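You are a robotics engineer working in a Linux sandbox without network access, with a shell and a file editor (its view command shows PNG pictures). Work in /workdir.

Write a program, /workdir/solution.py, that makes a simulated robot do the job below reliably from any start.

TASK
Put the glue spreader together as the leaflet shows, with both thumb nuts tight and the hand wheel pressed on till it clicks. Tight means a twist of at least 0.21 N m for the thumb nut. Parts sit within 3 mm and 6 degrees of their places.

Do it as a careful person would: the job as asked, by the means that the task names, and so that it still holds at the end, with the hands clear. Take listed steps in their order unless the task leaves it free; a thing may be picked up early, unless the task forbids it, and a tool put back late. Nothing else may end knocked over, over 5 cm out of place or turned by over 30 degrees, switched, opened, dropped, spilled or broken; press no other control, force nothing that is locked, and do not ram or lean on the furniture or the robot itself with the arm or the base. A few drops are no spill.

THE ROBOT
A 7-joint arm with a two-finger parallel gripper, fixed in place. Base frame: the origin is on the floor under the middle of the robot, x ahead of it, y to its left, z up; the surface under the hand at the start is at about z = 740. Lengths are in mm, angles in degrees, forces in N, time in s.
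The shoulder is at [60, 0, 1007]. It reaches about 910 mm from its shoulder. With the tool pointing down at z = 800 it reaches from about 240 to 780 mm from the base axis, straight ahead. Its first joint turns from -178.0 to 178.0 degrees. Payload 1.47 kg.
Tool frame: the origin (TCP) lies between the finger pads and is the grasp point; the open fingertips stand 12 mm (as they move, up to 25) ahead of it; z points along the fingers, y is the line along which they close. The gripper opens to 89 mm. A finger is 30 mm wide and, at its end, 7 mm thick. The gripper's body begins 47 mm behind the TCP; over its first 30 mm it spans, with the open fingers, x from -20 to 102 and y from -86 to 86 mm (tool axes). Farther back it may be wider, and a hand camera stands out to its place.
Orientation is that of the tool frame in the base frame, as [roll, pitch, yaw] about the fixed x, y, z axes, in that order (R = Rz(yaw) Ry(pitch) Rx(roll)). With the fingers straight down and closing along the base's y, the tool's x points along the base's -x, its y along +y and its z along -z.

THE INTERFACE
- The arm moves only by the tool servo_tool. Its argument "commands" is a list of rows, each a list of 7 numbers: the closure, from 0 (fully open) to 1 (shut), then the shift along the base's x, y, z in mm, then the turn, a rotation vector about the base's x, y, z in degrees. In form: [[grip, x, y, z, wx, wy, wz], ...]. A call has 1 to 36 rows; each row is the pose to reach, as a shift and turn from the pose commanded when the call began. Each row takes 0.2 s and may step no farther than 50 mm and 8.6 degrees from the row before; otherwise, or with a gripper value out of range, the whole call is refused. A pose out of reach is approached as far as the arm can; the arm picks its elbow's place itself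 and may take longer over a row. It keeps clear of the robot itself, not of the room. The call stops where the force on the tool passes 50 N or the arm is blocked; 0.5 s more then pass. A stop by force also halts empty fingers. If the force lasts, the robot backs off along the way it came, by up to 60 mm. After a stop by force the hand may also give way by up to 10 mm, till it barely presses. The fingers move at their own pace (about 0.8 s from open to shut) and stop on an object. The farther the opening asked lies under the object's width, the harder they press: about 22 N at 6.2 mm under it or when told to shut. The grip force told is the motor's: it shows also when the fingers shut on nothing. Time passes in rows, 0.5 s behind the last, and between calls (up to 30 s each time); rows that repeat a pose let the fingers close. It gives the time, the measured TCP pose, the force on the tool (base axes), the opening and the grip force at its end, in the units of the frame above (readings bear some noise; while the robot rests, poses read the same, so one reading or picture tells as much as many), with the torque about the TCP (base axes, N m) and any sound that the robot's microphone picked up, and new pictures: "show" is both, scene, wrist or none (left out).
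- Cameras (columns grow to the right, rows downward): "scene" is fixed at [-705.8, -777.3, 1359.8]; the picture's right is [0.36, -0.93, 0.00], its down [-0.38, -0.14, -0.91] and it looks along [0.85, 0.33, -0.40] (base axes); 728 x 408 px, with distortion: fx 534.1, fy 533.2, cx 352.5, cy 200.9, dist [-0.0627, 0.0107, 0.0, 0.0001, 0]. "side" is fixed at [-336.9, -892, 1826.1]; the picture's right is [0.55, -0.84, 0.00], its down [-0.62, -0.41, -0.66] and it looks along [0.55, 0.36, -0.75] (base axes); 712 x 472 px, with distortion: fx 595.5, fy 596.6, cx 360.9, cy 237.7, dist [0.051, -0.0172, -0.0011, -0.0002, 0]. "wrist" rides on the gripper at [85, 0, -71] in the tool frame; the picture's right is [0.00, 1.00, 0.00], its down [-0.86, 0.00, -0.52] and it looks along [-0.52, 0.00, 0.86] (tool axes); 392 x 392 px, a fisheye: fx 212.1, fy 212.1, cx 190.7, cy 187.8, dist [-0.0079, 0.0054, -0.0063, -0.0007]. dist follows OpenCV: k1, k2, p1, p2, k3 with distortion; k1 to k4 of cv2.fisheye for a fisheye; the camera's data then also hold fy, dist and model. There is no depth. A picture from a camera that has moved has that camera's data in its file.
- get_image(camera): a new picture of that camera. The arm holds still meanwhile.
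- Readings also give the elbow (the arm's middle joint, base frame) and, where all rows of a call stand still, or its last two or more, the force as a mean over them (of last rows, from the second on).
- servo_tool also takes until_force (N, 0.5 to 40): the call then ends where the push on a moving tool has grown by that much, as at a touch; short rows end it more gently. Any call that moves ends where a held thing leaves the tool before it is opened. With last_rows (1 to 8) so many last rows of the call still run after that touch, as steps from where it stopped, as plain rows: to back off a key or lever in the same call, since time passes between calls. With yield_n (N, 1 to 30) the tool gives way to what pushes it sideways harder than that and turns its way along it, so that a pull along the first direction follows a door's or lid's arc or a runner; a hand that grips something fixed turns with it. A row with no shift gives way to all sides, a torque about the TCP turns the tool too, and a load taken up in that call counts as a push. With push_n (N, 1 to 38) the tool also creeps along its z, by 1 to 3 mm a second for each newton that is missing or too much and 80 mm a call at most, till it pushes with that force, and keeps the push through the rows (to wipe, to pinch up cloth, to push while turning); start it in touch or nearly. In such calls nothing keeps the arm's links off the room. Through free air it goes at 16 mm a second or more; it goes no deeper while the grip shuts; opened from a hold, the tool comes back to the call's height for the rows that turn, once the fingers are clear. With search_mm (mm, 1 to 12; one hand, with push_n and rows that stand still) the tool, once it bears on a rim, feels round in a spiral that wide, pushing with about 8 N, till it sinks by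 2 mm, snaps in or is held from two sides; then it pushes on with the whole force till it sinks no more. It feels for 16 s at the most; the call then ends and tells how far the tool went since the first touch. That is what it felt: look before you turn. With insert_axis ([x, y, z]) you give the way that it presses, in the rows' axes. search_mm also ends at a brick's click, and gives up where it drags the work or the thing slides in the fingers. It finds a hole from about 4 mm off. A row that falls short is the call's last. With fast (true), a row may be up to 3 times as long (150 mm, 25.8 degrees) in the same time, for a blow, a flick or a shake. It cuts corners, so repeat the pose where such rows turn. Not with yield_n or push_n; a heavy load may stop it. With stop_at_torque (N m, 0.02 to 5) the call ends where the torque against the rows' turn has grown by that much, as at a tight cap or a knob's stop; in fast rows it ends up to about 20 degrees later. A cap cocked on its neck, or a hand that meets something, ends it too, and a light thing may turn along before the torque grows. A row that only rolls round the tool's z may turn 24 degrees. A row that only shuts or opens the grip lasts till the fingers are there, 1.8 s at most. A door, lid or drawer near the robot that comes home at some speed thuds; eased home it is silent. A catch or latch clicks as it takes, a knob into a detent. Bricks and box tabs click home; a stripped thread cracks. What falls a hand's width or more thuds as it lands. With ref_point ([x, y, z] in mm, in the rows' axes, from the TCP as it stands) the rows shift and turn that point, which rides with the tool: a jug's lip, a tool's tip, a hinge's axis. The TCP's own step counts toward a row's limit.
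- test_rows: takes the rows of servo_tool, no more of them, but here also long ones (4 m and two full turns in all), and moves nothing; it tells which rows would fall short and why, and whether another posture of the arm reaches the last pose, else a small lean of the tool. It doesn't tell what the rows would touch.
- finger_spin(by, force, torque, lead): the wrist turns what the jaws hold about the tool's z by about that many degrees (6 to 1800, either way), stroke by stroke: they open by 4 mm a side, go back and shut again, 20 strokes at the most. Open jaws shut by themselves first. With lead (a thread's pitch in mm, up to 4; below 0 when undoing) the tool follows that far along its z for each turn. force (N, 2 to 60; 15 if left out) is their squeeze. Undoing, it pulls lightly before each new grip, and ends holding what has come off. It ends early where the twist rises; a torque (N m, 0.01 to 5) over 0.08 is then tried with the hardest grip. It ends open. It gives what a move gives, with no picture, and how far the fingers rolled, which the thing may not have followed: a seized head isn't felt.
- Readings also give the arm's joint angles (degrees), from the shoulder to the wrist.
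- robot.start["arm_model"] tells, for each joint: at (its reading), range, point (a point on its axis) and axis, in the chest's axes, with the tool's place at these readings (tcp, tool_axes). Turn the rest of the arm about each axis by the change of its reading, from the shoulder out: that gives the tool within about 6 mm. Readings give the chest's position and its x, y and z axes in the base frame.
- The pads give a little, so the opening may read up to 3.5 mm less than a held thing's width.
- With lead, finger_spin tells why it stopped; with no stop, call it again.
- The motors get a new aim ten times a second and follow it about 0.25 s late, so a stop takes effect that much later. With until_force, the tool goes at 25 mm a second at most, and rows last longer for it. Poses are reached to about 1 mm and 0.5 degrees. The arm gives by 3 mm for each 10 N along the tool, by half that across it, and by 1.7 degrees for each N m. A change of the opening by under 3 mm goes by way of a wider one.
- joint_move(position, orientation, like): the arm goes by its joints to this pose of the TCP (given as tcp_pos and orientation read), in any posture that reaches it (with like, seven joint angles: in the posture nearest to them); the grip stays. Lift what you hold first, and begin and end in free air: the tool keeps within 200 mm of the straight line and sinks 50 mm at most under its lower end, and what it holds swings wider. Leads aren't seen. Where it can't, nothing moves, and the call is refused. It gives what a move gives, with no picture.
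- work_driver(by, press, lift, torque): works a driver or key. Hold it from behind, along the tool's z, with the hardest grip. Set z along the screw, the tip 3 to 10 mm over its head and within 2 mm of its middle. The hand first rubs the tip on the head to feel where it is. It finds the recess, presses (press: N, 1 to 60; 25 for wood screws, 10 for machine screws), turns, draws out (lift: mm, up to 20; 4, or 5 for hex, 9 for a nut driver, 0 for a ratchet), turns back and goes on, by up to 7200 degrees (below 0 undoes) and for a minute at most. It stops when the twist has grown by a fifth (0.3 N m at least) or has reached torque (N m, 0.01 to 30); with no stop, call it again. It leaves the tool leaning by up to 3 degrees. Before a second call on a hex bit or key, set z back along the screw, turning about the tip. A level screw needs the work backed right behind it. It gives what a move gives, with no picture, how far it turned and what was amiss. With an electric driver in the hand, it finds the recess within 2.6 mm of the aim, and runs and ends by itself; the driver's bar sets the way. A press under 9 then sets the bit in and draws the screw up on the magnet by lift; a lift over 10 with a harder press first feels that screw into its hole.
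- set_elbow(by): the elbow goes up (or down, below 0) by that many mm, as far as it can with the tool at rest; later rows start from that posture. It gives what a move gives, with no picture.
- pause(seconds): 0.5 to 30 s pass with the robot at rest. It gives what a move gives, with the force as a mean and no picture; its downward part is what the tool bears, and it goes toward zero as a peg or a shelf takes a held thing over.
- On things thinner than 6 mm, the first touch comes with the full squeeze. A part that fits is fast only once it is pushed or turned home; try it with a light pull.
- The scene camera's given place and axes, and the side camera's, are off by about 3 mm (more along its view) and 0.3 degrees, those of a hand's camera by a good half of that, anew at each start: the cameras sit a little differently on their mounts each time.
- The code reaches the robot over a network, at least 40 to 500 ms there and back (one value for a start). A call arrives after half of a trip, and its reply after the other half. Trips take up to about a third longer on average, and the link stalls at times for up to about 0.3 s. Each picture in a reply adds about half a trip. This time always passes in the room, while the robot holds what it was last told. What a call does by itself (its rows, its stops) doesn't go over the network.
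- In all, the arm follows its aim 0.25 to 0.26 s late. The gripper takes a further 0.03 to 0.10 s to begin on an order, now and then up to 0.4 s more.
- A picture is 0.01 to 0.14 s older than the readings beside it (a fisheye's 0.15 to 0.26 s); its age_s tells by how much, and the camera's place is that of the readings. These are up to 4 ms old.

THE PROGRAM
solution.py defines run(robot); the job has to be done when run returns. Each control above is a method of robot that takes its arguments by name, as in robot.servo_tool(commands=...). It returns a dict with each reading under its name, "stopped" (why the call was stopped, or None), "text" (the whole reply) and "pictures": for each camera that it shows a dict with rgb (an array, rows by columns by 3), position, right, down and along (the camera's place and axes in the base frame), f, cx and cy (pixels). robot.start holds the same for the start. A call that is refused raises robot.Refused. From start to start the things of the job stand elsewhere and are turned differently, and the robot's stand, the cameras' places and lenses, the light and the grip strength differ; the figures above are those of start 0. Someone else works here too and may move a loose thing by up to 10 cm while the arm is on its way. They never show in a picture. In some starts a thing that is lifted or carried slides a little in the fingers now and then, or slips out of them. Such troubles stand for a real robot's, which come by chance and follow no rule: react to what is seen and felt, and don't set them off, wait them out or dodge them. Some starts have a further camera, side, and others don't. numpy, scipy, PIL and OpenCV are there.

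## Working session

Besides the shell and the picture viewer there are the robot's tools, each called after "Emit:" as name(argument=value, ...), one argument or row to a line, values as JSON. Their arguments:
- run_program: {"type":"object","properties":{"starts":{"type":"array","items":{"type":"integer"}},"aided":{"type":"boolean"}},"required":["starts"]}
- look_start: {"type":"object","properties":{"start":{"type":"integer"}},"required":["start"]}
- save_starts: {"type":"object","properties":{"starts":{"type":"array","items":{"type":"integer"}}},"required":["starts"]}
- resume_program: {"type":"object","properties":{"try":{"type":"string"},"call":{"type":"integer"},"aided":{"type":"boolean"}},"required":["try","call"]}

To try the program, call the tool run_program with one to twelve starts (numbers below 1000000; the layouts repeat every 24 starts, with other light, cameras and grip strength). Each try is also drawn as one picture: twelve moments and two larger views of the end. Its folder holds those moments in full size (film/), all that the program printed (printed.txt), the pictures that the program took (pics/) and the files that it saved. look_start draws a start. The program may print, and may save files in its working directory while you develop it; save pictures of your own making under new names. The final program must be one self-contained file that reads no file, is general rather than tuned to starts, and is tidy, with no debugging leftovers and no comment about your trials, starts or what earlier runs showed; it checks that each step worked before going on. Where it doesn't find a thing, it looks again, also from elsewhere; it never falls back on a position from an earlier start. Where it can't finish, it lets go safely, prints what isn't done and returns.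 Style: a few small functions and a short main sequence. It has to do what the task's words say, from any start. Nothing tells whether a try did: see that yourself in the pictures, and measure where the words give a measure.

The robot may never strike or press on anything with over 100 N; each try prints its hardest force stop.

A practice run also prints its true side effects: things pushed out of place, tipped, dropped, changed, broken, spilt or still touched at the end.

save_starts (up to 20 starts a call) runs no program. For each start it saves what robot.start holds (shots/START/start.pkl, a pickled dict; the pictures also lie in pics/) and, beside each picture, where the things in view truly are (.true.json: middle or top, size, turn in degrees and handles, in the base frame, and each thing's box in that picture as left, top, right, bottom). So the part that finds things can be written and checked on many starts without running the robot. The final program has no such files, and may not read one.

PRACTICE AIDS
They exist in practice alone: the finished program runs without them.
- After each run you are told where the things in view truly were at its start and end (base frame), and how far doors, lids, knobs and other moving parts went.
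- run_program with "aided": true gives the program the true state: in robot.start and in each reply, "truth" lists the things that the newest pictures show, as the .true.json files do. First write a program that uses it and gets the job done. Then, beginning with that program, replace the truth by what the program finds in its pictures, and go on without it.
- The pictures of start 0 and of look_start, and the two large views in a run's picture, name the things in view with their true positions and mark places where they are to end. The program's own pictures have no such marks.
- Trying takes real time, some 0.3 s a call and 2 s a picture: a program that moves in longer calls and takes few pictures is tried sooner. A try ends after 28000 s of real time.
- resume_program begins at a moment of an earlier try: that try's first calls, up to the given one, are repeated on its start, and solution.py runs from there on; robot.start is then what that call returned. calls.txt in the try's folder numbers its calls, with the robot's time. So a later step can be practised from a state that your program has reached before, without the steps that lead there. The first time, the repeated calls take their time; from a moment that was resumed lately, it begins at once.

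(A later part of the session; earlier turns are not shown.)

```bash
cd /workdir; cut -c1-230 runs/013_start15/log.txt | head -150
```

```text
>> survey
   #1 t=3 joint   -> [304.8, 353.4, 1030.1] F [0.3, 0.0, -0.6] w 89.0
   #2 picture
   #3 t=8 servo 19r g0.00 d[141.4, -542.4, -10.1]  -> [447.1, -189.2, 1019.7] F [-0.5, -0.2, -0.7] w 89.0 joints allow a turn about the tool's z of: [220.0, -220.0]
   #4 picture
   #5 t=11 servo 7r g0.00 d[115.9, -57.0, 0.3]  -> [562.0, -245.4, 1018.9] F [-0.8, 1.1, 0.2] w 89.0 joints allow a turn about the tool's z of: [180.0, -170.0]
   #6 picture
   #7 t=14 servo 11r g0.00 d[56.7, 283.7, 1.1]  -> [619.1, 38.3, 1021.1] F [0.4, -0.2, -0.2] w 89.0 joints allow a turn about the tool's z of: [220.0, -170.0]
   #8 picture
   #9 t=17 servo 7r g0.00 d[-130.1, -8.9, -1.1]  -> [489.1, 28.5, 1019.7] F [-0.5, -0.8, 0.2] w 89.0 joints allow a turn about the tool's z of: [220.0, -180.0]
   #10 picture
   #11 t=20 servo 9r g0.00 d[-72.3, 211.5, 0.3]  -> [415.7, 240.5, 1020.1] F [-0.4, 0.1, -0.2] w 89.0 joints allow a turn about the tool's z of: [200.0, -180.0]
   #12 picture
   #13 t=22 servo 7r g0.00 d[109.0, 72.0, -0.1]  -> [526.4, 312.1, 1020.9] F [0.2, 0.4, 0.5] w 89.0 joints allow a turn about the tool's z of: [220.0, -170.0]
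   #14 picture
   #15 t=27 servo 18r g0.00 d[117.6, -312.9, -70.9]  -> [643.2, -0.0, 949.1] F [0.6, -0.3, -0.8] w 89.0 joints allow a turn about the tool's z of: [310.0, -70.0]
   #16 picture
   #17 t=31 servo 15r g0.00 d[0.8, -0.8, 0.9]  -> [644.2, -2.0, 950.1] F [-0.7, -0.5, -0.1] w 89.0 joints allow a turn about the tool's z of: [220.0, -160.0]
   #18 picture
   #19 t=35 servo 16r g0.00 d[-0.2, 1.2, -0.1]  -> [643.7, -0.5, 950.3] F [-0.1, -0.6, -0.4] w 89.0 joints allow a turn about the tool's z of: [130.0, -250.0]
   #20 picture
   #21 t=39 servo 15r g0.00 d[0.3, -0.3, -0.3]  -> [644.2, -0.8, 950.3] F [0.0, 0.6, -0.6] w 89.0 joints allow a turn about the tool's z of: [50.0, -330.0]
   #22 picture
  fit[survey] ['frame'] match 0.17 moved [ 3.73 -2.53  0.  ] [ 0.   -0.    0.11] at [641.05  -4.19 740.  ] -97.1
  fit[find_rack] ['hand wheel'] match 0.60 moved [ 0.08 -0.28 -0.  ] [ 0.    0.   -0.67] at [ 676.1  -268.99  787.  ] -64.7
  fit[find_rack] ['grooved roller'] match 0.57 moved [ 0.   -0.07 -0.  ] [ 0.   0.  -0.1] at [ 531.92 -347.02  779.  ] -64.1
  fit[find_rack] ['rubber roller'] match 0.64 moved [-0.02  0.06 -0.  ] [-0.    0.    0.02] at [ 603.93 -311.87  779.  ] -64.0
  fit[find_rack] ['rack'] match 0.52 moved [ 0.29 -0.79 -0.  ] [-0.    0.   -0.44] at [ 603.3  -312.51  740.  ] -64.4
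mount [ 0.49 -1.11  0.79] [-0.33 -0.    0.02]
   frame [640.7 -11.7 740. ] -97.6
   leaflet [850.7 -81.2 740. ] -84.5
   rack [ 603.3 -312.5  740. ] -64.4
   rubber roller [ 603.9 -311.9  779. ] -64.0
   grooved roller [ 531.9 -347.   779. ] -64.1
   hand wheel [ 676.1 -269.   787. ] -64.7
   pan [481.3 170.4 740. ] 4.0
   bridge [724.8 252.5 740. ] 73.4
   tall bearing [445.2 254.2 740. ] 84.0
   tall bearing [ 350.3 -699.1  740. ] 63.7
   brass bearing [432.8 494.3 740. ] 102.9
   brass bearing [495.  462.9 740. ] 17.6
   thumb nut [585.7 318.9 740. ] 22.1
   thumb nut [569.9 423.7 740. ] 3.9
<< survey 12.4s
>> fit_part Step(name='pan', seat=(0, 0, 12), entry=(0, 0, 12), drops=(0,))
>> plan_move pan
  plan tool [ 38.   -28.    48.42] x [ 1. -0.  0.] w 2 pick [ 17. 483. 788.   0.  -0. -13.] place [  2. 614. 800.  -0.   0.  80.]
>> pick pan
   #23 t=56 servo 20r g0.00 d[-120.8, 144.1, -0.3]  -> [523.1, 144.1, 950.0] F [-0.6, -0.4, 0.1] w 89.0 joints allow a turn about the tool's z of: [160.0, -190.0]
   #24 t=57 servo 1r g0.00 d[-1.9, 1.0, -0.0]  -> [521.5, 145.5, 949.9] F [0.3, -0.6, 0.2] w 89.0 joints allow a turn about the tool's z of: [160.0, -190.0]
   #25 picture
  fit[measure] ['pan'] match 0.51 moved [-1.53 -0.98 -0.  ] [-0.   -0.    0.29] at [479.88 169.32 740.  ] 4.3
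   #26 t=59 servo 1r g0.84 d[0.0, 0.0, 0.0]  -> [521.5, 145.4, 948.8] F [0.2, -0.1, 0.6] w 14.5 mean force: [0.02, 0.1, 0.03] joints allow a turn about the tool's z of: [160.0, -190.0]
   #27 t=62 servo 8r g0.84 d[-1.6, -1.2, -115.4]  -> [519.8, 143.1, 833.8] F [-0.1, -0.1, 0.8] w 14.5 joints allow a turn about the tool's z of: [160.0, -230.0]
   #28 picture
  fit[measure] ['pan'] match 0.51 moved [-0.06 -0.2   0.  ] [ 0.  -0.  -0.7] at [479.83 169.12 740.  ] 3.6
   #29 t=65 servo 13r g0.84 d[-0.3, 0.5, -45.4] {'until_force': 8} -> [519.8, 144.1, 789.5] F [-0.7, -0.6, -0.7] w 14.5 joints allow a turn about the tool's z of: [200.0, -230.0]
   #30 t=66 servo 1r g0.84 d[-0.3, -0.5, -1.1]  -> [519.7, 144.1, 788.6] F [-0.1, 0.7, -0.1] w 14.5 joints allow a turn about the tool's z of: [200.0, -230.0]
   #31 t=67 servo 1r g0.84 d[-0.2, -0.5, -0.2]  -> [519.5, 143.2, 787.1] F [-0.5, 0.7, 0.0] w 14.5 joints allow a turn about the tool's z of: [200.0, -230.0]
   #32 t=68 servo 1r g0.84 d[0.0, 0.4, 1.3]  -> [518.5, 143.6, 788.8] F [-1.6, 0.2, 0.1] w 14.5 joints allow a turn about the tool's z of: [200.0, -230.0]
   #33 t=69 servo 1r g0.84 d[1.0, -0.0, -0.4]  -> [519.5, 143.0, 788.8] F [-0.2, 0.0, 0.0] w 14.5 joints allow a turn about the tool's z of: [200.0, -230.0]
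   #34 t=70 servo 1r g0.84 d[0.0, 0.6, -0.4]  -> [519.9, 143.4, 788.0] F [0.0, 0.0, -0.4] w 14.5 joints allow a turn about the tool's z of: [200.0, -230.0]
   #35 t=71 servo 1r g1.00 d[0.0, 0.0, 0.0]  -> [519.8, 143.3, 787.9] F [-0.4, 0.9, -0.9] w 2.9 mean force: [0.03, 0.03, -0.17] joints allow a turn about the tool's z of: [200.0, -230.0]
   #36 t=74 servo 9r g1.00 d[0.0, 0.0, 25.0]  -> [520.1, 144.0, 812.9] F [-0.4, -0.1, 0.5] w 2.9 joints allow a turn about the tool's z of: [170.0, -230.0]
   #37 picture
  fit[measure_held] ['pan'] match 0.46 moved [-0.05 -0.34  0.21] [ 0.13 -0.    0.26] at [480.11 169.08 765.05] 3.8
   #38 t=77 servo 10r g1.00 d[0.0, 0.0, 160.1]  -> [519.6, 144.8, 973.2] F [-0.6, 0.9, -0.3] w 2.9 joints allow a turn about the tool's z of: [160.0, -190.0]
   #39 t=80 servo 14r g1.00 d[153.5, -122.2, -0.3]  -> [673.8, 21.7, 973.2] F [0.3, -0.3, -0.8] w 2.9 joints allow a turn about the tool's z of: [260.0, -110.0]
   #40 picture
  fit[measure_held] ['pan'] match 0.48 moved [-0.35  0.36 -1.21] [-0.16  0.6  -0.19] at [641.17 -12.79 923.92] 82.2
  fit[measure_frame] ['frame'] match 0.45 moved [ 0.58 -0.29  0.  ] [-0.    0.    0.07] at [640.29 -12.22 740.  ] -97.6
   #41 t=85 servo 17r g1.00 d[-0.8, 0.3, -159.8]  -> [673.0, 22.3, 813.3] F [-0.3, -0.4, -1.1] w 2.9 joints allow a turn about the tool's z of: [280.0, -120.0]
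   #42 picture
  fit[measure_held] ['pan'] match 0.19 moved [ 1.37  0.05 -1.1 ] [ 0.03 -1.87  0.01] at [640.11 -10.73 763.1 ] 82.2
  fit[measure_frame] ['frame'] match 0.40 moved [-0.61  0.54 -0.  ] [-0.   -0.   -0.08] at [640.91 -11.68 740.  ] -97.6
   #43 t=86 servo 1r g1.00 d[0.8, 0.4, -0.0]  -> [674.0, 22.3, 813.0] F [0.0, -0.7, -0.5] w 2.9 joints allow a turn about the tool's z of: [280.0, -120.0]
>> feel_in 2.5
   #44 t=87 servo 1r g1.00 d[-0.2, 0.4, -0.0]  -> [673.0, 23.1, 812.9] F [-0.7, -0.7, -0.2] w 2.9 joints allow a turn about the tool's z of: [280.0, -120.0]
   #45 t=88 servo 1r g1.00 d[0.8, -0.4, 0.1]  -> [674.1, 22.6, 813.4] F [-1.0, -0.6, -0.7] w 2.9 joints allow a turn about the tool's z of: [280.0, -120.0]
   #46 t=89 servo 1r g1.00 d[-0.3, 0.1, -0.4]  -> [674.1, 22.6, 813.6] F [-1.3, 0.5, -0.2] w 2.9 joints allow a turn about the tool's z of: [280.0, -120.0]
   #47 t=90 servo 1r g1.00 d[-0.3, 0.1, -0.6]  -> [672.9, 23.6, 812.6] F [0.2, 0.3, -0.6] w 2.9 joints allow a turn about the tool's z of: [280.0, -120.0]
   #48 t=91 servo 1r g1.00 d[0.9, -0.9, 0.4]  -> [673.5, 21.5, 812.0] F [-0.2, -0.8, -0.1] w 2.9 joints allow a turn about the tool's z of: [280.0, -120.0]
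   #49 t=92 servo 1r g1.00 d[0.3, 1.2, 1.0]  -> [674.8, 23.4, 813.3] F [-0.6, -0.2, -0.9] w 2.9 joints allow a turn about the tool's z of: [280.0, -120.0]
   #50 t=93 servo 1r g1.00 d[-1.0, -0.7, -0.3]  -> [674.5, 22.3, 813.2] F [0.4, -0.1, 0.1] w 2.9 joints allow a turn about the tool's z of: [280.0, -120.0]
   #51 t=94 servo 1r g1.00 d[-0.7, 0.4, -0.2]  -> [673.4, 22.5, 812.8] F [-0.3, 0.4, -0.7] w 2.9 joints allow a turn about the tool's z of: [280.0, -120.0]
   #52 t=97 servo 11r g1.00 d[0.4, 0.2, -11.5] {'until_force': 6} -> [673.3, 22.5, 802.0] F [-0.4, 0.8, -1.1] w 2.9 joints allow a turn about the tool's z of: [280.0, -120.0]
>> release 2
   #53 t=98 servo 1r g0.89 d[0.0, 0.0, 0.0]  -> [673.3, 22.7, 802.0] F [-0.1, -0.4, 0.7] w 9.9 mean force: [-0.04, -0.59, 0.13] joints allow a turn about the tool's z of: [280.0, -120.0]
   #54 t=100 servo 9r g0.89 d[0.1, 1.1, 45.0]  -> [672.8, 23.5, 847.9] F [-0.2, -0.3, -0.1] w 9.9 joints allow a turn about the tool's z of: [280.0, -120.0]
   #55 picture
  fit[measure_frame] ['frame'] match 0.48 moved [-0.07 -0.14 -0.  ] [-0.   -0.   -0.08] at [640.78 -11.59 740.  ] -97.7
>> fit_part Step(name='brass bearing', seat=(90.3, 0, 40), entry=(0, 0, 102), drops=(32, 38, 44))
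>> plan_move brass bearing
  plan tool [ 0.    3.34 34.74] x [-0.   -0.99  0.14] w 21.2 pick [ 53. 617. 775.  -5.   6. -40.] place [-10. 574. 847.   0.   8.   2.]
>> pick brass bearing
   #56 t=104 servo 8r g0.89 d[0.0, 0.0, 102.5]  -> [673.5, 24.9, 950.1] F [0.3, 0.1, -0.7] w 9.9 joints allow a turn about the tool's z of: [270.0, -110.0]
   #57 t=108 servo 17r g0.89 d[-250.1, 467.2, 1.7]  -> [422.8, 491.1, 951.5] F [0.0, 0.5, 0.3] w 9.9 joints allow a turn about the tool's z of: [130.0, -240.0]
   #58 picture
  fit[measure] ['brass bearing'] match 0.65 moved [ 1.05  0.07 -0.  ] [-0.    0.    0.58] at [432.5  495.29 740.  ] 103.5
   #59 t=109 servo 1r g0.63 d[0.0, 0.0, 0.0]  -> [422.7, 491.0, 951.2] F [0.1, 1.3, -0.3] w 32.6 mean force: [-0.16, -0.01, 0.03] joints allow a turn about the tool's z of: [130.0, -240.0]
   #60 t=112 servo 9r g0.63 d[0.5, 2.1, -131.9]  -> [423.9, 493.2, 817.8] F [0.0, 0.8, -0.1] w 32.6 joints allow a turn about the tool's z of: [160.0, -250.0]
   #61 picture
  fit[measure] ['brass bearing'] match 0.62 moved [ 0.13 -0.45 -0.  ] [-0.    0.    0.27] at [432.91 495.52 740.  ] 103.7
   #62 t=116 servo 12r g0.63 d[5.8, 1.5, -43.1] {'until_force': 8} -> [429.6, 494.6, 775.8] F [0.1, 0.2, -0.2] w 32.6 joints allow a turn about the tool's z of: [160.0, -250.0]
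   #63 t=116 servo 1r g0.63 d[0.1, 0.1, -1.1]  -> [429.6, 494.9, 774.9] F [-0.3, -0.5, -0.7] w 32.6 joints allow a turn about the tool's z of: [160.0, -250.0]
   #64 t=118 servo 1r g1.00 d[0.0, 0.0, 0.0]  -> [429.6, 494.9, 775.0] F [0.3, 0.0, -0.4] w 20.8 mean force: [0.21, 0.14, 0.16] joints allow a turn about the tool's z of: [160.0, -250.0]
   #65 t=120 servo 9r g1.00 d[0.0, 0.0, 25.0]  -> [429.7, 493.9, 800.0] F [-0.6, 0.1, -1.0] w 20.8 joints allow a turn about the tool's z of: [160.0, -250.0]
   #66 picture
  fit[measure_held] ['brass bearing'] match 0.77 moved [ 0.19  0.4  -1.49] [-0.99  0.07 -0.04] at [432.55 494.73 763.61] 103.7
   #67 t=124 servo 10r g1.00 d[0.0, 0.0, 161.7]  -> [428.8, 495.0, 961.7] F [-0.3, 0.4, -0.2] w 20.8 joints allow a turn about the tool's z of: [130.0, -240.0]
   #68 t=128 servo 20r g1.00 d[197.5, -595.9, -0.3]  -> [627.1, -100.9, 960.8] F [-0.2, -0.1, -0.4] w 20.8 joints allow a turn about the tool's z of: [180.0, -180.0]
   #69 picture
  fit[measure_held] ['brass bearing'] match 0.70 moved [-0.43  0.25  0.33] [ 0.37 -0.02  0.02] at [ 629.03 -101.21  924.68] 82.4
  fit[measure_frame] ['frame'] match 0.62 moved [-0.1   0.15 -0.  ] [-0.   -0.    0.13] at [640.94 -11.52 740.  ] -97.6
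   #70 t=131 servo 7r g1.00 d[-0.4, 0.5, -42.7]  -> [627.8, -101.4, 918.1] F [1.0, 0.0, -0.3] w 20.8 joints allow a turn about the tool's z of: [210.0, -180.0]
   #71 picture
  fit[measure_held] ['brass bearing'] match 0.66 moved [-0.08  0.2  -0.31] [ 0.14 -0.03  0.07] at [ 630.01 -101.95  881.7 ] 82.4
  fit[measure_frame] ['frame'] match 0.54 moved [ 0.27  0.1  -0.  ] [-0.   -0.    0.08] at [641.   -11.79 740.  ] -97.5
   #72 t=132 servo 1r g1.00 d[-0.7, 0.7, 0.3]  -> [626.7, -100.3, 919.4] F [-0.9, -0.9, -0.4] w 20.8 joints allow a turn about the tool's z of: [210.0, -180.0]
>> feel_in 2.5
   #73 t=133 servo 1r g1.00 d[0.4, -0.4, 0.0]  -> [626.7, -100.4, 918.9] F [0.8, 0.1, -0.6] w 20.8 joints allow a turn about the tool's z of: [210.0, -180.0]
   #74 t=134 servo 1r g1.00 d[0.4, -0.3, 0.5]  -> [627.7, -101.0, 919.7] F [-0.1, 0.5, -1.1] w 20.8 joints allow a turn about the tool's z of: [210.0, -180.0]
   #75 t=135 servo 1r g1.00 d[-0.6, 0.3, -0.3]  -> [626.4, -99.5, 919.0] F [-0.8, 0.0, -1.4] w 20.8 joints allow a turn about the tool's z of: [210.0, -180.0]
   #76 t=136 servo 1r g1.00 d[0.7, -1.2, 0.4]  -> [627.5, -101.1, 918.8] F [0.2, 0.7, 0.0] w 20.8 joints allow a turn about the tool's z of: [210.0, -180.0]
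   #77 t=137 servo 1r g1.00 d[-0.4, 0.4, 0.6]  -> [627.4, -100.7, 919.8] F [0.0, -1.3, -0.6] w 20.8 joints allow a turn about the tool's z of: [210.0, -180.0]
   #78 t=138 servo 1r g1.00 d[-0.3, 0.0, -0.4]  -> [626.4, -100.5, 919.5] F [0.8, 0.0, -1.1] w 20.8 joints allow a turn about the tool's z of: [210.0, -180.0]
   #79 t=139 servo 1r g1.00 d[0.7, -0.2, -0.1]  -> [627.5, -100.7, 919.3] F [0.1, -0.9, -0.8] w 20.8 joints allow a turn about the tool's z of: [210.0, -180.0]
   #80 t=140 servo 1r g1.00 d[-0.4, 0.0, 0.1]  -> [627.0, -101.5, 919.0] F [0.6, 0.3, -0.1] w 20.8 joints allow a turn about the tool's z of: [210.0, -180.0]
   #81 t=145 servo 20r g1.00 d[0.0, 0.3, -27.3] {'until_force': 6} -> [626.1, -100.9, 891.8] F [0.1, -0.6, -1.1] w 20.8 joints allow a turn about the tool's z of: [210.0, -180.0]
   #82 t=149 servo 20r g1.00 d[0.9, 0.1, -29.1] {'until_force': 6} -> [626.6, -100.4, 865.6] F [-3.6, 0.6, 0.3] w 20.8 joints allow a turn about the tool's z of: [210.0, -210.0] stopped in row 20: the force on the tool changed by 
   #83 t=150 servo 1r g1.00 d[0.5, -0.3, 2.0]  -> [626.6, -100.4, 865.5] F [-4.6, 1.4, -2.0] w 20.8 joints allow a turn about the tool's z of: [210.0, -210.0]
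   #84 t=151 servo 1r g1.00 d[0.5, -0.3, 0.0]  -> [626.4, -100.4, 865.6] F [-3.5, 0.8, -2.0] w 20.8 joints allow a turn about the tool's z of: [210.0, -210.0]
   #85 t=152 servo 1r g1.00 d[0.7, -0.3, -0.1]  -> [626.6, -100.3, 865.7] F [-7.4, 1.3, -0.3] w 20.8 joints allow a turn about the tool's z of: [210.0, -210.0]
   #86 t=153 servo 1r g1.00 d[0.5, -0.4, -0.2]  -> [626.7, -100.5, 865.7] F [-9.4, 2.0, 0.8] w 20.8 joints allow a turn about the tool's z of: [210.0, -210.0]
   #87 t=154 servo 1r g1.00 d[0.4, -0.2, -0.2]  -> [626.6, -100.6, 865.5] F [-11.3, 3.0, 1.6] w 20.8 joints allow a turn about the tool's z of: [210.0, -210.0]
   #88 t=155 servo 1r g1.00 d[0.5, -0.1, 0.0]  -> [626.6, -100.5, 865.4] F [-10.6, 2.5, 1.0] w 20.8 joints allow a turn about the tool's z of: [210.0, -210.0]
   #89 t=156 servo 1r g1.00 d[0.5, -0.2, 0.1]  -> [626.5, -100.9, 865.1] F [-13.8, 3.0, 2.0] w 20.8 joints allow a turn about the tool's z of: [210.0, -210.0]
   #90 t=157 servo 1r g1.00 d[0.6, 0.2, 0.4]  -> [626.4, -100.6, 864.9] F [-12.7, 2.7, 0.2] w 20.8 joints allow a turn about the tool's z of: [210.0, -210.0]
   #91 t=158 servo 1r g1.00 d[0.7, -0.1, 0.6]  -> [626.5, -100.7, 864.9] F [-14.3, 3.5, 0.8] w 20.8 joints allow a turn about the tool's z of: [210.0, -210.0]
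   #92 t=160 servo 15r g1.00 d[0.6, 0.0, -16.5] {'until_force': 6} -> [626.7, -100.8, 864.1] F [0.0, 0.5, 0.1] w 20.8 joints allow a turn about the tool's z of: [210.0, -210.0] stopped in row 6: the force on the tool changed by as
   #93 t=161 servo 1r g1.00 d[0.4, 0.1, 2.0]  -> [626.8, -101.1, 864.7] F [-2.3, 0.2, -2.0] w 20.8 joints allow a turn about the tool's z of: [210.0, -210.0]
   #94 t=162 servo 1r g1.00 d[0.3, 1.1, -0.0]  -> [626.9, -100.4, 865.7] F [-3.7, -0.6, -1.1] w 20.8 joints allow a turn about the tool's z of: [210.0, -210.0]
   #95 t=162 servo 1r g1.00 d[0.2, 0.4, -1.0]  -> [626.8, -100.4, 865.6] F [-4.9, -1.4, 0.2] w 20.8 joints allow a turn about the tool's z of: [210.0, -210.0]
   #96 t=163 servo 1r g1.00 d[0.3, 0.4, -0.9]  -> [626.6, -100.1, 864.9] F [-5.5, -0.8, 1.1] w 20.8 joints allow a turn about the tool's z of: [210.0, -210.0]
   #97 t=164 servo 1r g1.00 d[0.5, 0.1, -0.2]  -> [626.9, -100.1, 864.5] F [-7.2, 0.6, 1.2] w 20.8 joints allow a turn about the tool's z of: [210.0, -210.0]
   #98 t=168 servo 14r g1.00 d[0.2, 0.1, -16.1] {'until_force': 6} -> [626.7, -100.1, 849.4] F [-6.5, -0.3, 2.1] w 20.8 joints allow a turn about the tool's z of: [210.0, -210.0]
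>> release 21.2
   #99 t=170 servo 1r g0.67 d[0.0, 0.0, 0.0]  -> [626.7, -100.1, 849.7] F [0.1, -0.4, -0.1] w 29.4 mean force: [-0.12, -0.06, -0.33] joints allow a turn about the tool's z of: [210.0, -210.0]
   #100 t=172 servo 9r g0.67 d[-6.0, 0.9, 44.6]  -> [622.9, -97.3, 892.5] F [0.4, 0.6, -0.2] w 29.4 joints allow a turn about the tool's z of: [210.0, -180.0]
   #101 picture
```

```bash
cd /workdir && ls -la . src dev runs && wc -l src/*.py && cat src/10_geometry.py src/20_shapes.py src/30_parts.py
```

```text
.:
total 84
drwxr-xr-x  8 agent agent  4096 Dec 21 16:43 .
drwxr-xr-x 22 root  root   4096 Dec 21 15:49 ..
-rwxr-xr-x  1 agent agent   203 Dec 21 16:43 build.sh
drwxr-xr-x  2 agent agent  4096 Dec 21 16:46 dev
drwxr-xr-x  2 agent agent  4096 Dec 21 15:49 pics
drwxr-xr-x 37 agent agent  4096 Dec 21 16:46 runs
drwxr-xr-x 46 agent agent  4096 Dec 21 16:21 shots
-rw-r--r--  1 agent agent 49118 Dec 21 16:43 solution.py
drwxr-xr-x  2 agent agent  4096 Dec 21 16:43 src
drwxr-xr-x  3 agent agent  4096 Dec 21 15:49 start0

dev:
total 4704
drwxr-xr-x 2 agent agent    4096 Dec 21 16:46 .
drwxr-xr-x 8 agent agent    4096 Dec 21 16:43 ..
-rw-r--r-- 1 agent agent  973940 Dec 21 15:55 a.png
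-rw-r--r-- 1 agent agent    2679 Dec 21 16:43 cell0.pkl
-rw-r--r-- 1 agent agent    2711 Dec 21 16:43 cell1.pkl
-rw-r--r-- 1 agent agent    2695 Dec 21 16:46 cell11.pkl
-rw-r--r-- 1 agent agent    2711 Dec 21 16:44 cell12.pkl
-rw-r--r-- 1 agent agent    2695 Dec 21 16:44 cell15.pkl
-rw-r--r-- 1 agent agent    2679 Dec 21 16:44 cell16.pkl
-rw-r--r-- 1 agent agent    2679 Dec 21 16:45 cell19.pkl
-rw-r--r-- 1 agent agent    2695 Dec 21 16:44 cell2.pkl
-rw-r--r-- 1 agent agent    2695 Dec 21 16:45 cell21.pkl
-rw-r--r-- 1 agent agent    2679 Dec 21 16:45 cell22.pkl
-rw-r--r-- 1 agent agent    2695 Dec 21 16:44 cell4.pkl
-rw-r--r-- 1 agent agent    2727 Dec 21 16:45 cell6.pkl
-rw-r--r-- 1 agent agent    2687 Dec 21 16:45 cell8.pkl
-rw-r--r-- 1 agent agent     446 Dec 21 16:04 crops.py
-rw-r--r-- 1 agent agent    4658 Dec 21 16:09 dimfit.py
-rw-r--r-- 1 agent agent     568 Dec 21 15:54 ex1.py
-rw-r--r-- 1 agent agent    1588 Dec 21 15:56 ex2.py
-rw-r--r-- 1 agent agent     696 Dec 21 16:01 ex3.py
-rw-r--r-- 1 agent agent    1253 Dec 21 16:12 ex4.py
-rw-r--r-- 1 agent agent    1413 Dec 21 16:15 ex5.py
-rw-r--r-- 1 agent agent     697 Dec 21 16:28 ex6.py
-rw-r--r-- 1 agent agent     873 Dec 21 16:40 ex7.py
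-rw-r--r-- 1 agent agent    3433 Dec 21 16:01 exlib.py
-rw-r--r-- 1 agent agent    1130 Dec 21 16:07 fit_frame.py
-rw-r--r-- 1 agent agent    2783 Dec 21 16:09 fit_parts.py
-rw-r--r-- 1 agent agent    1453 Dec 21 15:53 geo.py
-rw-r--r-- 1 agent agent    2908 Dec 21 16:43 hook.py
-rw-r--r-- 1 agent agent     442 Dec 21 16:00 kin0.py
-rw-r--r-- 1 agent agent     471 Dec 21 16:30 lib.py
-rw-r--r-- 1 agent agent 1822271 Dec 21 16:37 m.png
-rw-r--r-- 1 agent agent  648214 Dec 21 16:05 m2.png
-rw-r--r-- 1 agent agent  661010 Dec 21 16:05 m3.png
-rw-r--r-- 1 agent agent  501837 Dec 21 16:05 m4.png
-rw-r--r-- 1 agent agent     772 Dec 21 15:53 mont.py
-rw-r--r-- 1 agent agent    1035 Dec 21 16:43 replay.py
-rw-r--r-- 1 agent agent    1026 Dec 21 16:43 t.py
-rw-r--r-- 1 agent agent     883 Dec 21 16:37 t2.py
-rw-r--r-- 1 agent agent     990 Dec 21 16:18 tr.py
-rw-r--r-- 1 agent agent   48173 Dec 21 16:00 truth.pkl

runs:
total 148
drwxr-xr-x 37 agent agent 4096 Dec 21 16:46 .
drwxr-xr-x  8 agent agent 4096 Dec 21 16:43 ..
drwxr-xr-x  4 agent agent 4096 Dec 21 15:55 003_start17
drwxr-xr-x  4 agent agent 4096 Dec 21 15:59 004_start17
drwxr-xr-x  4 agent agent 4096 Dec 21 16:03 005_start12
drwxr-xr-x  4 agent agent 4096 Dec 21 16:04 005_start15
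drwxr-xr-x  4 agent agent 4096 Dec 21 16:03 005_start21
drwxr-xr-x  4 agent agent 4096 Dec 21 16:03 005_start5
drwxr-xr-x  4 agent agent 4096 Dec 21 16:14 006_start5
drwxr-xr-x  4 agent agent 4096 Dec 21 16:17 007_start8
drwxr-xr-x  4 agent agent 4096 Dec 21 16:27 009_start0
drwxr-xr-x  4 agent agent 4096 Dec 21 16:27 009_start1
drwxr-xr-x  4 agent agent 4096 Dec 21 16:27 009_start10
drwxr-xr-x  4 agent agent 4096 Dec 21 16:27 009_start11
drwxr-xr-x  4 agent agent 4096 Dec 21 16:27 009_start2
drwxr-xr-x  4 agent agent 4096 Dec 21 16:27 009_start3
drwxr-xr-x  4 agent agent 4096 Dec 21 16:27 009_start4
drwxr-xr-x  4 agent agent 4096 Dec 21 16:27 009_start5
drwxr-xr-x  4 agent agent 4096 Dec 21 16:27 009_start6
drwxr-xr-x  4 agent agent 4096 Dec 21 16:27 009_start7
drwxr-xr-x  4 agent agent 4096 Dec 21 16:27 009_start8
drwxr-xr-x  4 agent agent 4096 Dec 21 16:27 009_start9
drwxr-xr-x  4 agent agent 4096 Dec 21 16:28 010_start12
drwxr-xr-x  4 agent agent 4096 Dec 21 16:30 011_start0
drwxr-xr-x  4 agent agent 4096 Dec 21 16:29 011_start1
drwxr-xr-x  4 agent agent 4096 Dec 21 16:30 011_start11
drwxr-xr-x  4 agent agent 4096 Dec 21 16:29 011_start15
drwxr-xr-x  4 agent agent 4096 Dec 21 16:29 011_start16
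drwxr-xr-x  4 agent agent 4096 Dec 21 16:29 011_start19
drwxr-xr-x  4 agent agent 4096 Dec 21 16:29 011_start2
drwxr-xr-x  4 agent agent 4096 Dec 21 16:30 011_start21
drwxr-xr-x  4 agent agent 4096 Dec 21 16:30 011_start22
drwxr-xr-x  4 agent agent 4096 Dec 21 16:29 011_start4
drwxr-xr-x  4 agent agent 4096 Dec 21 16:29 011_start6
drwxr-xr-x  4 agent agent 4096 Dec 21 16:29 011_start8
drwxr-xr-x  4 agent agent 4096 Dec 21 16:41 012_start5
drwxr-xr-x  4 agent agent 4096 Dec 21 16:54 013_start15

src:
total 72
drwxr-xr-x 2 agent agent 4096 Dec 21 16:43 .
drwxr-xr-x 8 agent agent 4096 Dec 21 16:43 ..
-rw-r--r-- 1 agent agent 1629 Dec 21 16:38 10_geometry.py
-rw-r--r-- 1 agent agent 5512 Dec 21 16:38 20_shapes.py
-rw-r--r-- 1 agent agent 6637 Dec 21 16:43 30_parts.py
-rw-r--r-- 1 agent agent 9092 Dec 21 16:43 40_vision.py
-rw-r--r-- 1 agent agent 2114 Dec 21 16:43 45_find.py
-rw-r--r-- 1 agent agent 4177 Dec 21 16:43 50_arm.py
-rw-r--r-- 1 agent agent 7942 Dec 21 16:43 60_cell.py
-rw-r--r-- 1 agent agent 3489 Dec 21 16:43 70_plan.py
-rw-r--r-- 1 agent agent 5618 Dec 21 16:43 80_job.py
   72 src/10_geometry.py
  109 src/20_shapes.py
  134 src/30_parts.py
  152 src/40_vision.py
   35 src/45_find.py
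   93 src/50_arm.py
  160 src/60_cell.py
   76 src/70_plan.py
  132 src/80_job.py
  963 total
import functools
import itertools
from collections import namedtuple

import cv2
import numpy as np
from scipy.spatial.transform import Rotation

# ---------------------------------------------------------------- geometry

X, Y, Z = np.eye(3)


def rot(vector):
    """Rotation matrix of a rotation vector in degrees."""
    return cv2.Rodrigues(np.radians(np.asarray(vector, float)))[0]


def rot_vector(matrix):
    return np.degrees(Rotation.from_matrix(matrix).as_rotvec())


def pose(position=(0, 0, 0), turn=(0, 0, 0)):
    """4x4 pose from a position and a rotation vector or matrix."""
    result = np.eye(4)
    result[:3, :3] = rot(turn) if np.ndim(turn) == 1 else turn
    result[:3, 3] = position
    return result


def inv(T):
    return pose(-T[:3, :3].T @ T[:3, 3], T[:3, :3].T)


def apply(T, points):
    return np.asarray(points, float) @ T[:3, :3].T + T[:3, 3]


def shifted(T, shift):
    return pose(T[:3, 3] + shift, T[:3, :3])


def turned(T, turn, about=None):
    """T turned by a rotation vector in base axes, about a point or its own origin."""
    about = T[:3, 3] if about is None else np.asarray(about, float)
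    return pose(about, turn) @ shifted(T, -about)


def norm(v):
    return np.linalg.norm(v, axis=-1)


def unit(v):
    return v / (np.linalg.norm(v, axis=-1, keepdims=True) + 1e-12)


def bearing_of(v):
    return np.degrees(np.arctan2(v[1], v[0]))


def heading(angle):
    return rot(Z * angle)[:, 0]


def wrap(angle, period=360):
    return (angle + period / 2) % period - period / 2


def angle_between(a, b):
    return np.degrees(np.arccos(np.clip(unit(a) @ unit(b), -1, 1)))


# ---------------------------------------------------------------- shapes

class Solid:
    """Convex body between two rings of corners; a smooth one shows only its outline."""

    def __init__(self, low, high, smooth=False, drawn=True):
        middle = (low.mean(0) + high.mean(0)) / 2
        after, high_after = np.roll(low, -1, 0), np.roll(high, -1, 0)
        sides = unit(np.cross(after - low, high - low))
        sides *= np.sign(((low - middle) * sides).sum(1))[:, None]
        cap = np.tile(unit(high.mean(0) - low.mean(0)), (len(low), 1))
        self.normals = np.r_[sides, cap[:1], -cap[:1]]
        self.offsets = (self.normals * np.r_[low, high[:1], low[:1]]).sum(1)
        self.corners = np.r_[low, high]
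        self.skin = np.concatenate([self.corners, (low + high) / 2, (low + after) / 2, (high + high_after) / 2])
        self.edges = [(low, after, sides, -cap, False), (high, high_after, sides, cap, False),
                      (low, high, sides, np.roll(sides, 1, 0), smooth)] if drawn else []

    def depth(self, points):
        """How far points lie inside (below 0: outside)."""
        return (self.offsets - points @ self.normals.T).min(-1)

    def crossing(self, origin, rays):
        """Where the rays origin + t * ray enter and leave the body."""
        rate = rays @ self.normals.T
        t = (self.offsets - origin @ self.normals.T) / np.where(abs(rate) < 1e-9, 1e-9, rate)
        return np.where(rate <= -1e-9, t, -np.inf).max(1), np.where(rate > -1e-9, t, np.inf).min(1)


def ring(centre, radius, axis=2, corners=48, arc=(0, 360)):
    angles = np.radians(np.linspace(*arc, corners + 1))
    flat = np.c_[radius * np.cos(angles), radius * np.sin(angles), 0 * angles]
    return np.roll(flat, axis + 1, 1) + centre


def box(xs, ys, zs, drawn=True):
    outline = [(xs[i], ys[j]) for i, j in ((0, 0), (1, 0), (1, 1), (0, 1))]
    return Solid(*(np.c_[outline, np.full(4, z)].astype(float) for z in zs), drawn=drawn)


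def rod(axis, span, radius, at=(0, 0, 0), end_radius=None, corners=48):
    ends = [np.add(at, np.eye(3)[axis] * s) for s in span]
    radii = radius, end_radius or radius
    return Solid(*(ring(e, r, axis, corners)[:-1] for e, r in zip(ends, radii)), smooth=corners > 12)


def mark(line, normal):
    """A line on a face, such as the rim of a hole."""
    normals = np.tile(normal, (len(line) - 1, 1)).astype(float)
    return line[:-1], line[1:], normals, normals, False


class Shape:
    """A part as a set of solids, with points spread along its edges."""

    def __init__(self, solids, marks=(), step=3.0):
        self.solids = solids
        groups = [(e, s) for s in solids for e in s.edges] + [(m, None) for m in marks]
        columns = []
        for (start, end, left, right, smooth), owner in groups:
            length = norm(end - start)
            count = np.maximum(1, np.round(length / step)).astype(int)
            edge = np.repeat(np.arange(len(count)), count)
            share = np.concatenate([(np.arange(n) + 0.5) / n for n in count])
            points = start[edge] + share[:, None] * (end - start)[edge]
            free = np.ones(len(edge), bool)
            for other in solids:
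                if owner is not None and other is not owner:
                    free &= other.depth(points) < -0.2
            free &= (length[edge] > step / 2) | (edge % max(1, int(step / length.mean())) == 0)
            columns.append([c[free] for c in (points, unit(end - start)[edge], left[edge], right[edge],
                                              np.full(len(edge), smooth))])
        self.points, self.tangents, self.left, self.right, self.smooth = map(np.concatenate, zip(*columns))
        self.corners = np.concatenate([s.corners for s in solids])
        self.middle, self.half = (self.corners.min(0) + self.corners.max(0)) / 2, np.ptp(self.corners, axis=0) / 2
        self.radius = norm(self.corners - self.middle).max()
        probes = np.concatenate([self.corners, self.points])
        self.probes = probes[np.unique(np.round(probes / 4), axis=0, return_index=True)[1]]

    def touches(self, points, margin):
        points = points[(abs(points - self.middle) < self.half + margin).all(1)]
        return len(points) > 0 and any(solid.depth(points).max() > -margin for solid in self.solids)

    def hides(self, eye, points, margin=1.0):
        """Which points the shape hides from the eye (all in the shape's axes)."""
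        rays = points - eye
        hidden, length = np.zeros(len(points), bool), norm(rays)
        if not (norm(np.cross(self.middle - eye, rays)) < self.radius * length).any():
            return hidden
        for solid in self.solids:
            enter, leave = solid.crossing(eye, rays)
            hidden |= ((np.minimum(leave, 1) - enter) * length > margin) & (enter > 0)
        return hidden

    def seen_from(self, eye):
        """Indices of the edge points that an eye sees."""
        rays = unit(eye - self.points)
        left, right = (rays * self.left).sum(1), (rays * self.right).sum(1)
        shown = np.flatnonzero(np.where(self.smooth, left * right < 0, np.maximum(left, right) > 0.05))
        return shown[~self.hides(eye, self.points[shown], np.where(self.smooth[shown], 6, 1))]


def collide(a, at_a, b, at_b, margin):
    a_in_b = inv(at_b) @ at_a
    if norm(apply(a_in_b, a.middle) - b.middle) > a.radius + b.radius + margin:
        return False
    return b.touches(apply(a_in_b, a.probes), margin) or a.touches(apply(inv(a_in_b), b.probes), margin)


# ---------------------------------------------------------------- the parts
# The frame's axes: x along the rollers toward the hand wheel, y away from the feed table,
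# z up from the bench. All other parts have their x along the frame's x when they are fitted.

BENCH = 740.0
POST_X, POST_TOP, STUD_Y, STUD_TOP = 90.3, 137.5, 25.0, 157.0
SIDES = (1, -1)


def frame_shape():
    solids = [box((-108, 108), (-98, 60), (0, 12)), box((-62, 62), (-97, -56), (77, 80.3))]
    for s in SIDES:
        xs = (s * (POST_X - 5.9), s * (POST_X + 5.9))
        solids += [box(xs, (t * 13.7, t * 37), (12, POST_TOP)) for t in SIDES]
        solids += [box(xs, (-13.7, 13.7), (12, 40)), box((s * 45, s * 55), (-89.7, -66.6), (12, 77)),
                   rod(2, (POST_TOP, STUD_TOP), 3.9, (s * POST_X, s * STUD_Y, 0), corners=24)]
    return Shape(solids)


def pan_shape():
    solids = [box((-61, 61), (-27, 27), (0, 2), drawn=False)]
    for s in SIDES:
        solids += [box((-58, 58), (s * 27, s * 29), (0, 32)), box((s * 61, s * 63), (-24, 24), (0, 32))]
    return Shape(solids)


def bearing_shape(height):
    solids, marks = [box((-10.6, 10.6), (-6.7, 6.7), (1, height - 6.7), drawn=False)], []
    for s in SIDES:
        solids += [box((s * 6.7, s * 10.6), (t * 6.7, t * 17), (0, height)) for t in SIDES]
        solids += [box((-6.7, 6.7), (s * 6.7, s * 13), (0, height))]
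        marks += [mark(ring((s * 10.6, 0, height), 6.7, 0, 12, (180, 360)), X * s),
                  mark(ring((s * 10.6, 0, 0), 6.7, 0, 12, (0, 180)) * (1, 1, height > 30), X * s)]
    return Shape(solids, marks, step=1.5)


def roller_shape(driven):
    solids = [rod(0, (-55, 55), 23.9), rod(0, (-104, -78), 5.9), rod(0, (78, 112 if driven else 104), 5.9)]
    solids += [rod(0, (s * 55, s * 78), 8.9) for s in SIDES] + [rod(0, (112, 128), 3.9)] * driven
    return Shape(solids)


def bridge_shape():
    solids, marks = [box((-75.5, 75.5), (-11.5, 11.5), (22, 30))], []
    for s in SIDES:
        solids += [box((s * 75.5, s * 105), (-36.8, 36.8), (22, 30)), box((s * 85, s * 96), (-12, 12), (0, 22))]
        marks += [mark(ring((s * POST_X, s * STUD_Y, 30), 5.1, corners=16), Z)]
    return Shape(solids, marks)


def nut_shape():
    knob = Solid(*(ring(Z * z, 15, corners=10, arc=(18, 378))[:-1] for z in (5.8, 17)))
    return Shape([knob, rod(2, (0, 5.8), 8.5)], [mark(ring(Z * 17, 4.7, corners=16), Z)], step=1.5)


def wheel_shape():
    knob = -20 * Z
    return Shape([rod(0, (-5.5, 5.5), 28), rod(0, (-10, -5.5), 10), rod(0, (5.5, 15), 2.5, knob, 5),
                  rod(0, (15, 23.5), 5, knob)], step=2)


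def leaflet_shape():
    side = np.array([(0, 0, 0), (0, 111, 275), (0, 130, 0)], float)
    sheet = np.array([side[j] + 210 * s * X for j, s in ((0, 1), (1, 1), (1, -1), (0, -1), (0, 1))])
    return Shape([Solid(side - 210 * X, side + 210 * X, drawn=False)], [mark(sheet, unit(Z * 111 - Y * 275))], step=8)


def rack_shape():
    rests = [box((s * 85, s * 95), (y - 12, y + 12), (8, 40)) for s in SIDES for y in (0, -80)]
    return Shape([box((-125, 125), (-116, 124), (0, 8)), box((-32, -22), (69, 99), (8, 62)), *rests], step=5)


def grips(sites, bites, tilts=(0, 8, 16, 24, 32, 40, 48, 56)):
    """Tool poses in a part's axes, from sites (point, closing axis, width, cost) on it."""
    result = []
    for (point, closing, width, cost), tilt, side in itertools.product(sites, {*tilts, *np.negative(tilts)}, SIDES):
        along, across = rot(closing * tilt) @ -Z, closing * side
        for rank, bite in enumerate(bites):
            tool = pose(point + along * (bite - tip_reach(width)), np.c_[np.cross(across, along), across, along])
            result.append(Grip(tool, width, cost + rank / 2))
    return result


def tip_reach(opening):
    """How far the fingertips stand ahead of the TCP."""
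    return np.sqrt(55.0 ** 2 - (opening / 2 - 9) ** 2) - 30


@functools.cache
def hand_shape(opening):
    """The gripper with its camera, in tool axes."""
    def slab(xs, ys, z):
        return box(xs, ys, (z, z + 1)).corners[:4]

    tip, pad = tip_reach(opening), opening / 2
    solids = [Solid(slab((-20, 29), (-50, 50), -46), slab((-38, 38), (-50, 50), -150)),
              rod(2, (-260, -150), 48, corners=12), box((-58, -25), (-17, 17), (-117, -75)),
              box((75, 111), (-15, 15), (-96, -60)), box((38, 75), (-6, 6), (-122, -88))]
    for s in SIDES:
        def span(inner, outer):
            return s * (pad + inner), s * (pad + outer)
        solids += [Solid(slab((-15, 15), span(0, 7), tip), slab((-15, 15), span(0, 13), tip - 37)),
                   Solid(slab((-15, 15), span(3, 19), tip - 37), slab((-15, 15), span(3, 48), tip - 68))]
    return Shape(solids, step=6)


Grip = namedtuple("Grip", "tool width cost")
Part = namedtuple("Part", "shape colour twins grips", defaults=([np.eye(4)], []))  # twins: poses that look the same
HALF_TURNS = [pose(turn=Z * a) for a in (0, 180)]
SPINS = [pose(turn=X * a) for a in range(-50, 51, 10)]
PAN_SITES = ([((x, s * 28, 24), Y, 2, 1 + abs(x) / 30) for x in (0, 38, -38) for s in SIDES]
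             + [((s * 62, 0, 24), X, 2, 3) for s in SIDES] + [((x, 0, 24), Y, 58, abs(x) / 30) for x in (0, 38, -38)])
ROLLER_GRIPS = grips([((x, 0, 0), Y, 48, abs(x) / 5) for x in (0, 10, -10)], (9, 6), (0, 8, 16, 24, 32))
BRIDGE_SITES = ([((x, 0, 26), Y, 23, abs(x) / 15) for x in (0, 25, -25, 50, -50)]
                + [((s * POST_X, t * 29, 26), X, 29.5, 8) for s in SIDES for t in SIDES])
PARTS = {
    "leaflet": Part(leaflet_shape(), "pale"),
    "rack": Part(rack_shape(), "wood"),
    "frame": Part(frame_shape(), "green"),
    "pan": Part(pan_shape(), "yellow", HALF_TURNS, grips(PAN_SITES, (0, -2), (0, 3, 12, 24, 32, 40, 48, 56))),
    "brass bearing": Part(bearing_shape(18), "yellow", HALF_TURNS,
                          grips([((0, 0, 11), X, 21.2, 0), ((0, 0, 11), Y, 34, 1)], (5, 1))),
    "tall bearing": Part(bearing_shape(50), "pale", HALF_TURNS,
                         grips([((0, 0, 42), X, 21.2, 0), ((0, 0, 42), Y, 34, 1)], (9, 6))),
    "grooved roller": Part(roller_shape(True), "pale", SPINS, ROLLER_GRIPS),
    "rubber roller": Part(roller_shape(False), "red", [h @ s for h in HALF_TURNS for s in SPINS], ROLLER_GRIPS),
    "bridge": Part(bridge_shape(), "pale", HALF_TURNS, grips(BRIDGE_SITES, (9, 5))),
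    "thumb nut": Part(nut_shape(), "dark", [pose(turn=Z * a) for a in range(0, 180, 36)],
                      grips([((0, 0, 11), X, 28.5, 0)], (5, 1))),
    "hand wheel": Part(wheel_shape(), "dark", SPINS,
                       grips([((x, 0, 0), Y, 56, x / 6) for x in (0, 4, 8)], (10, 6), (0, 8, 14, 20, 26, 32))),
}
```

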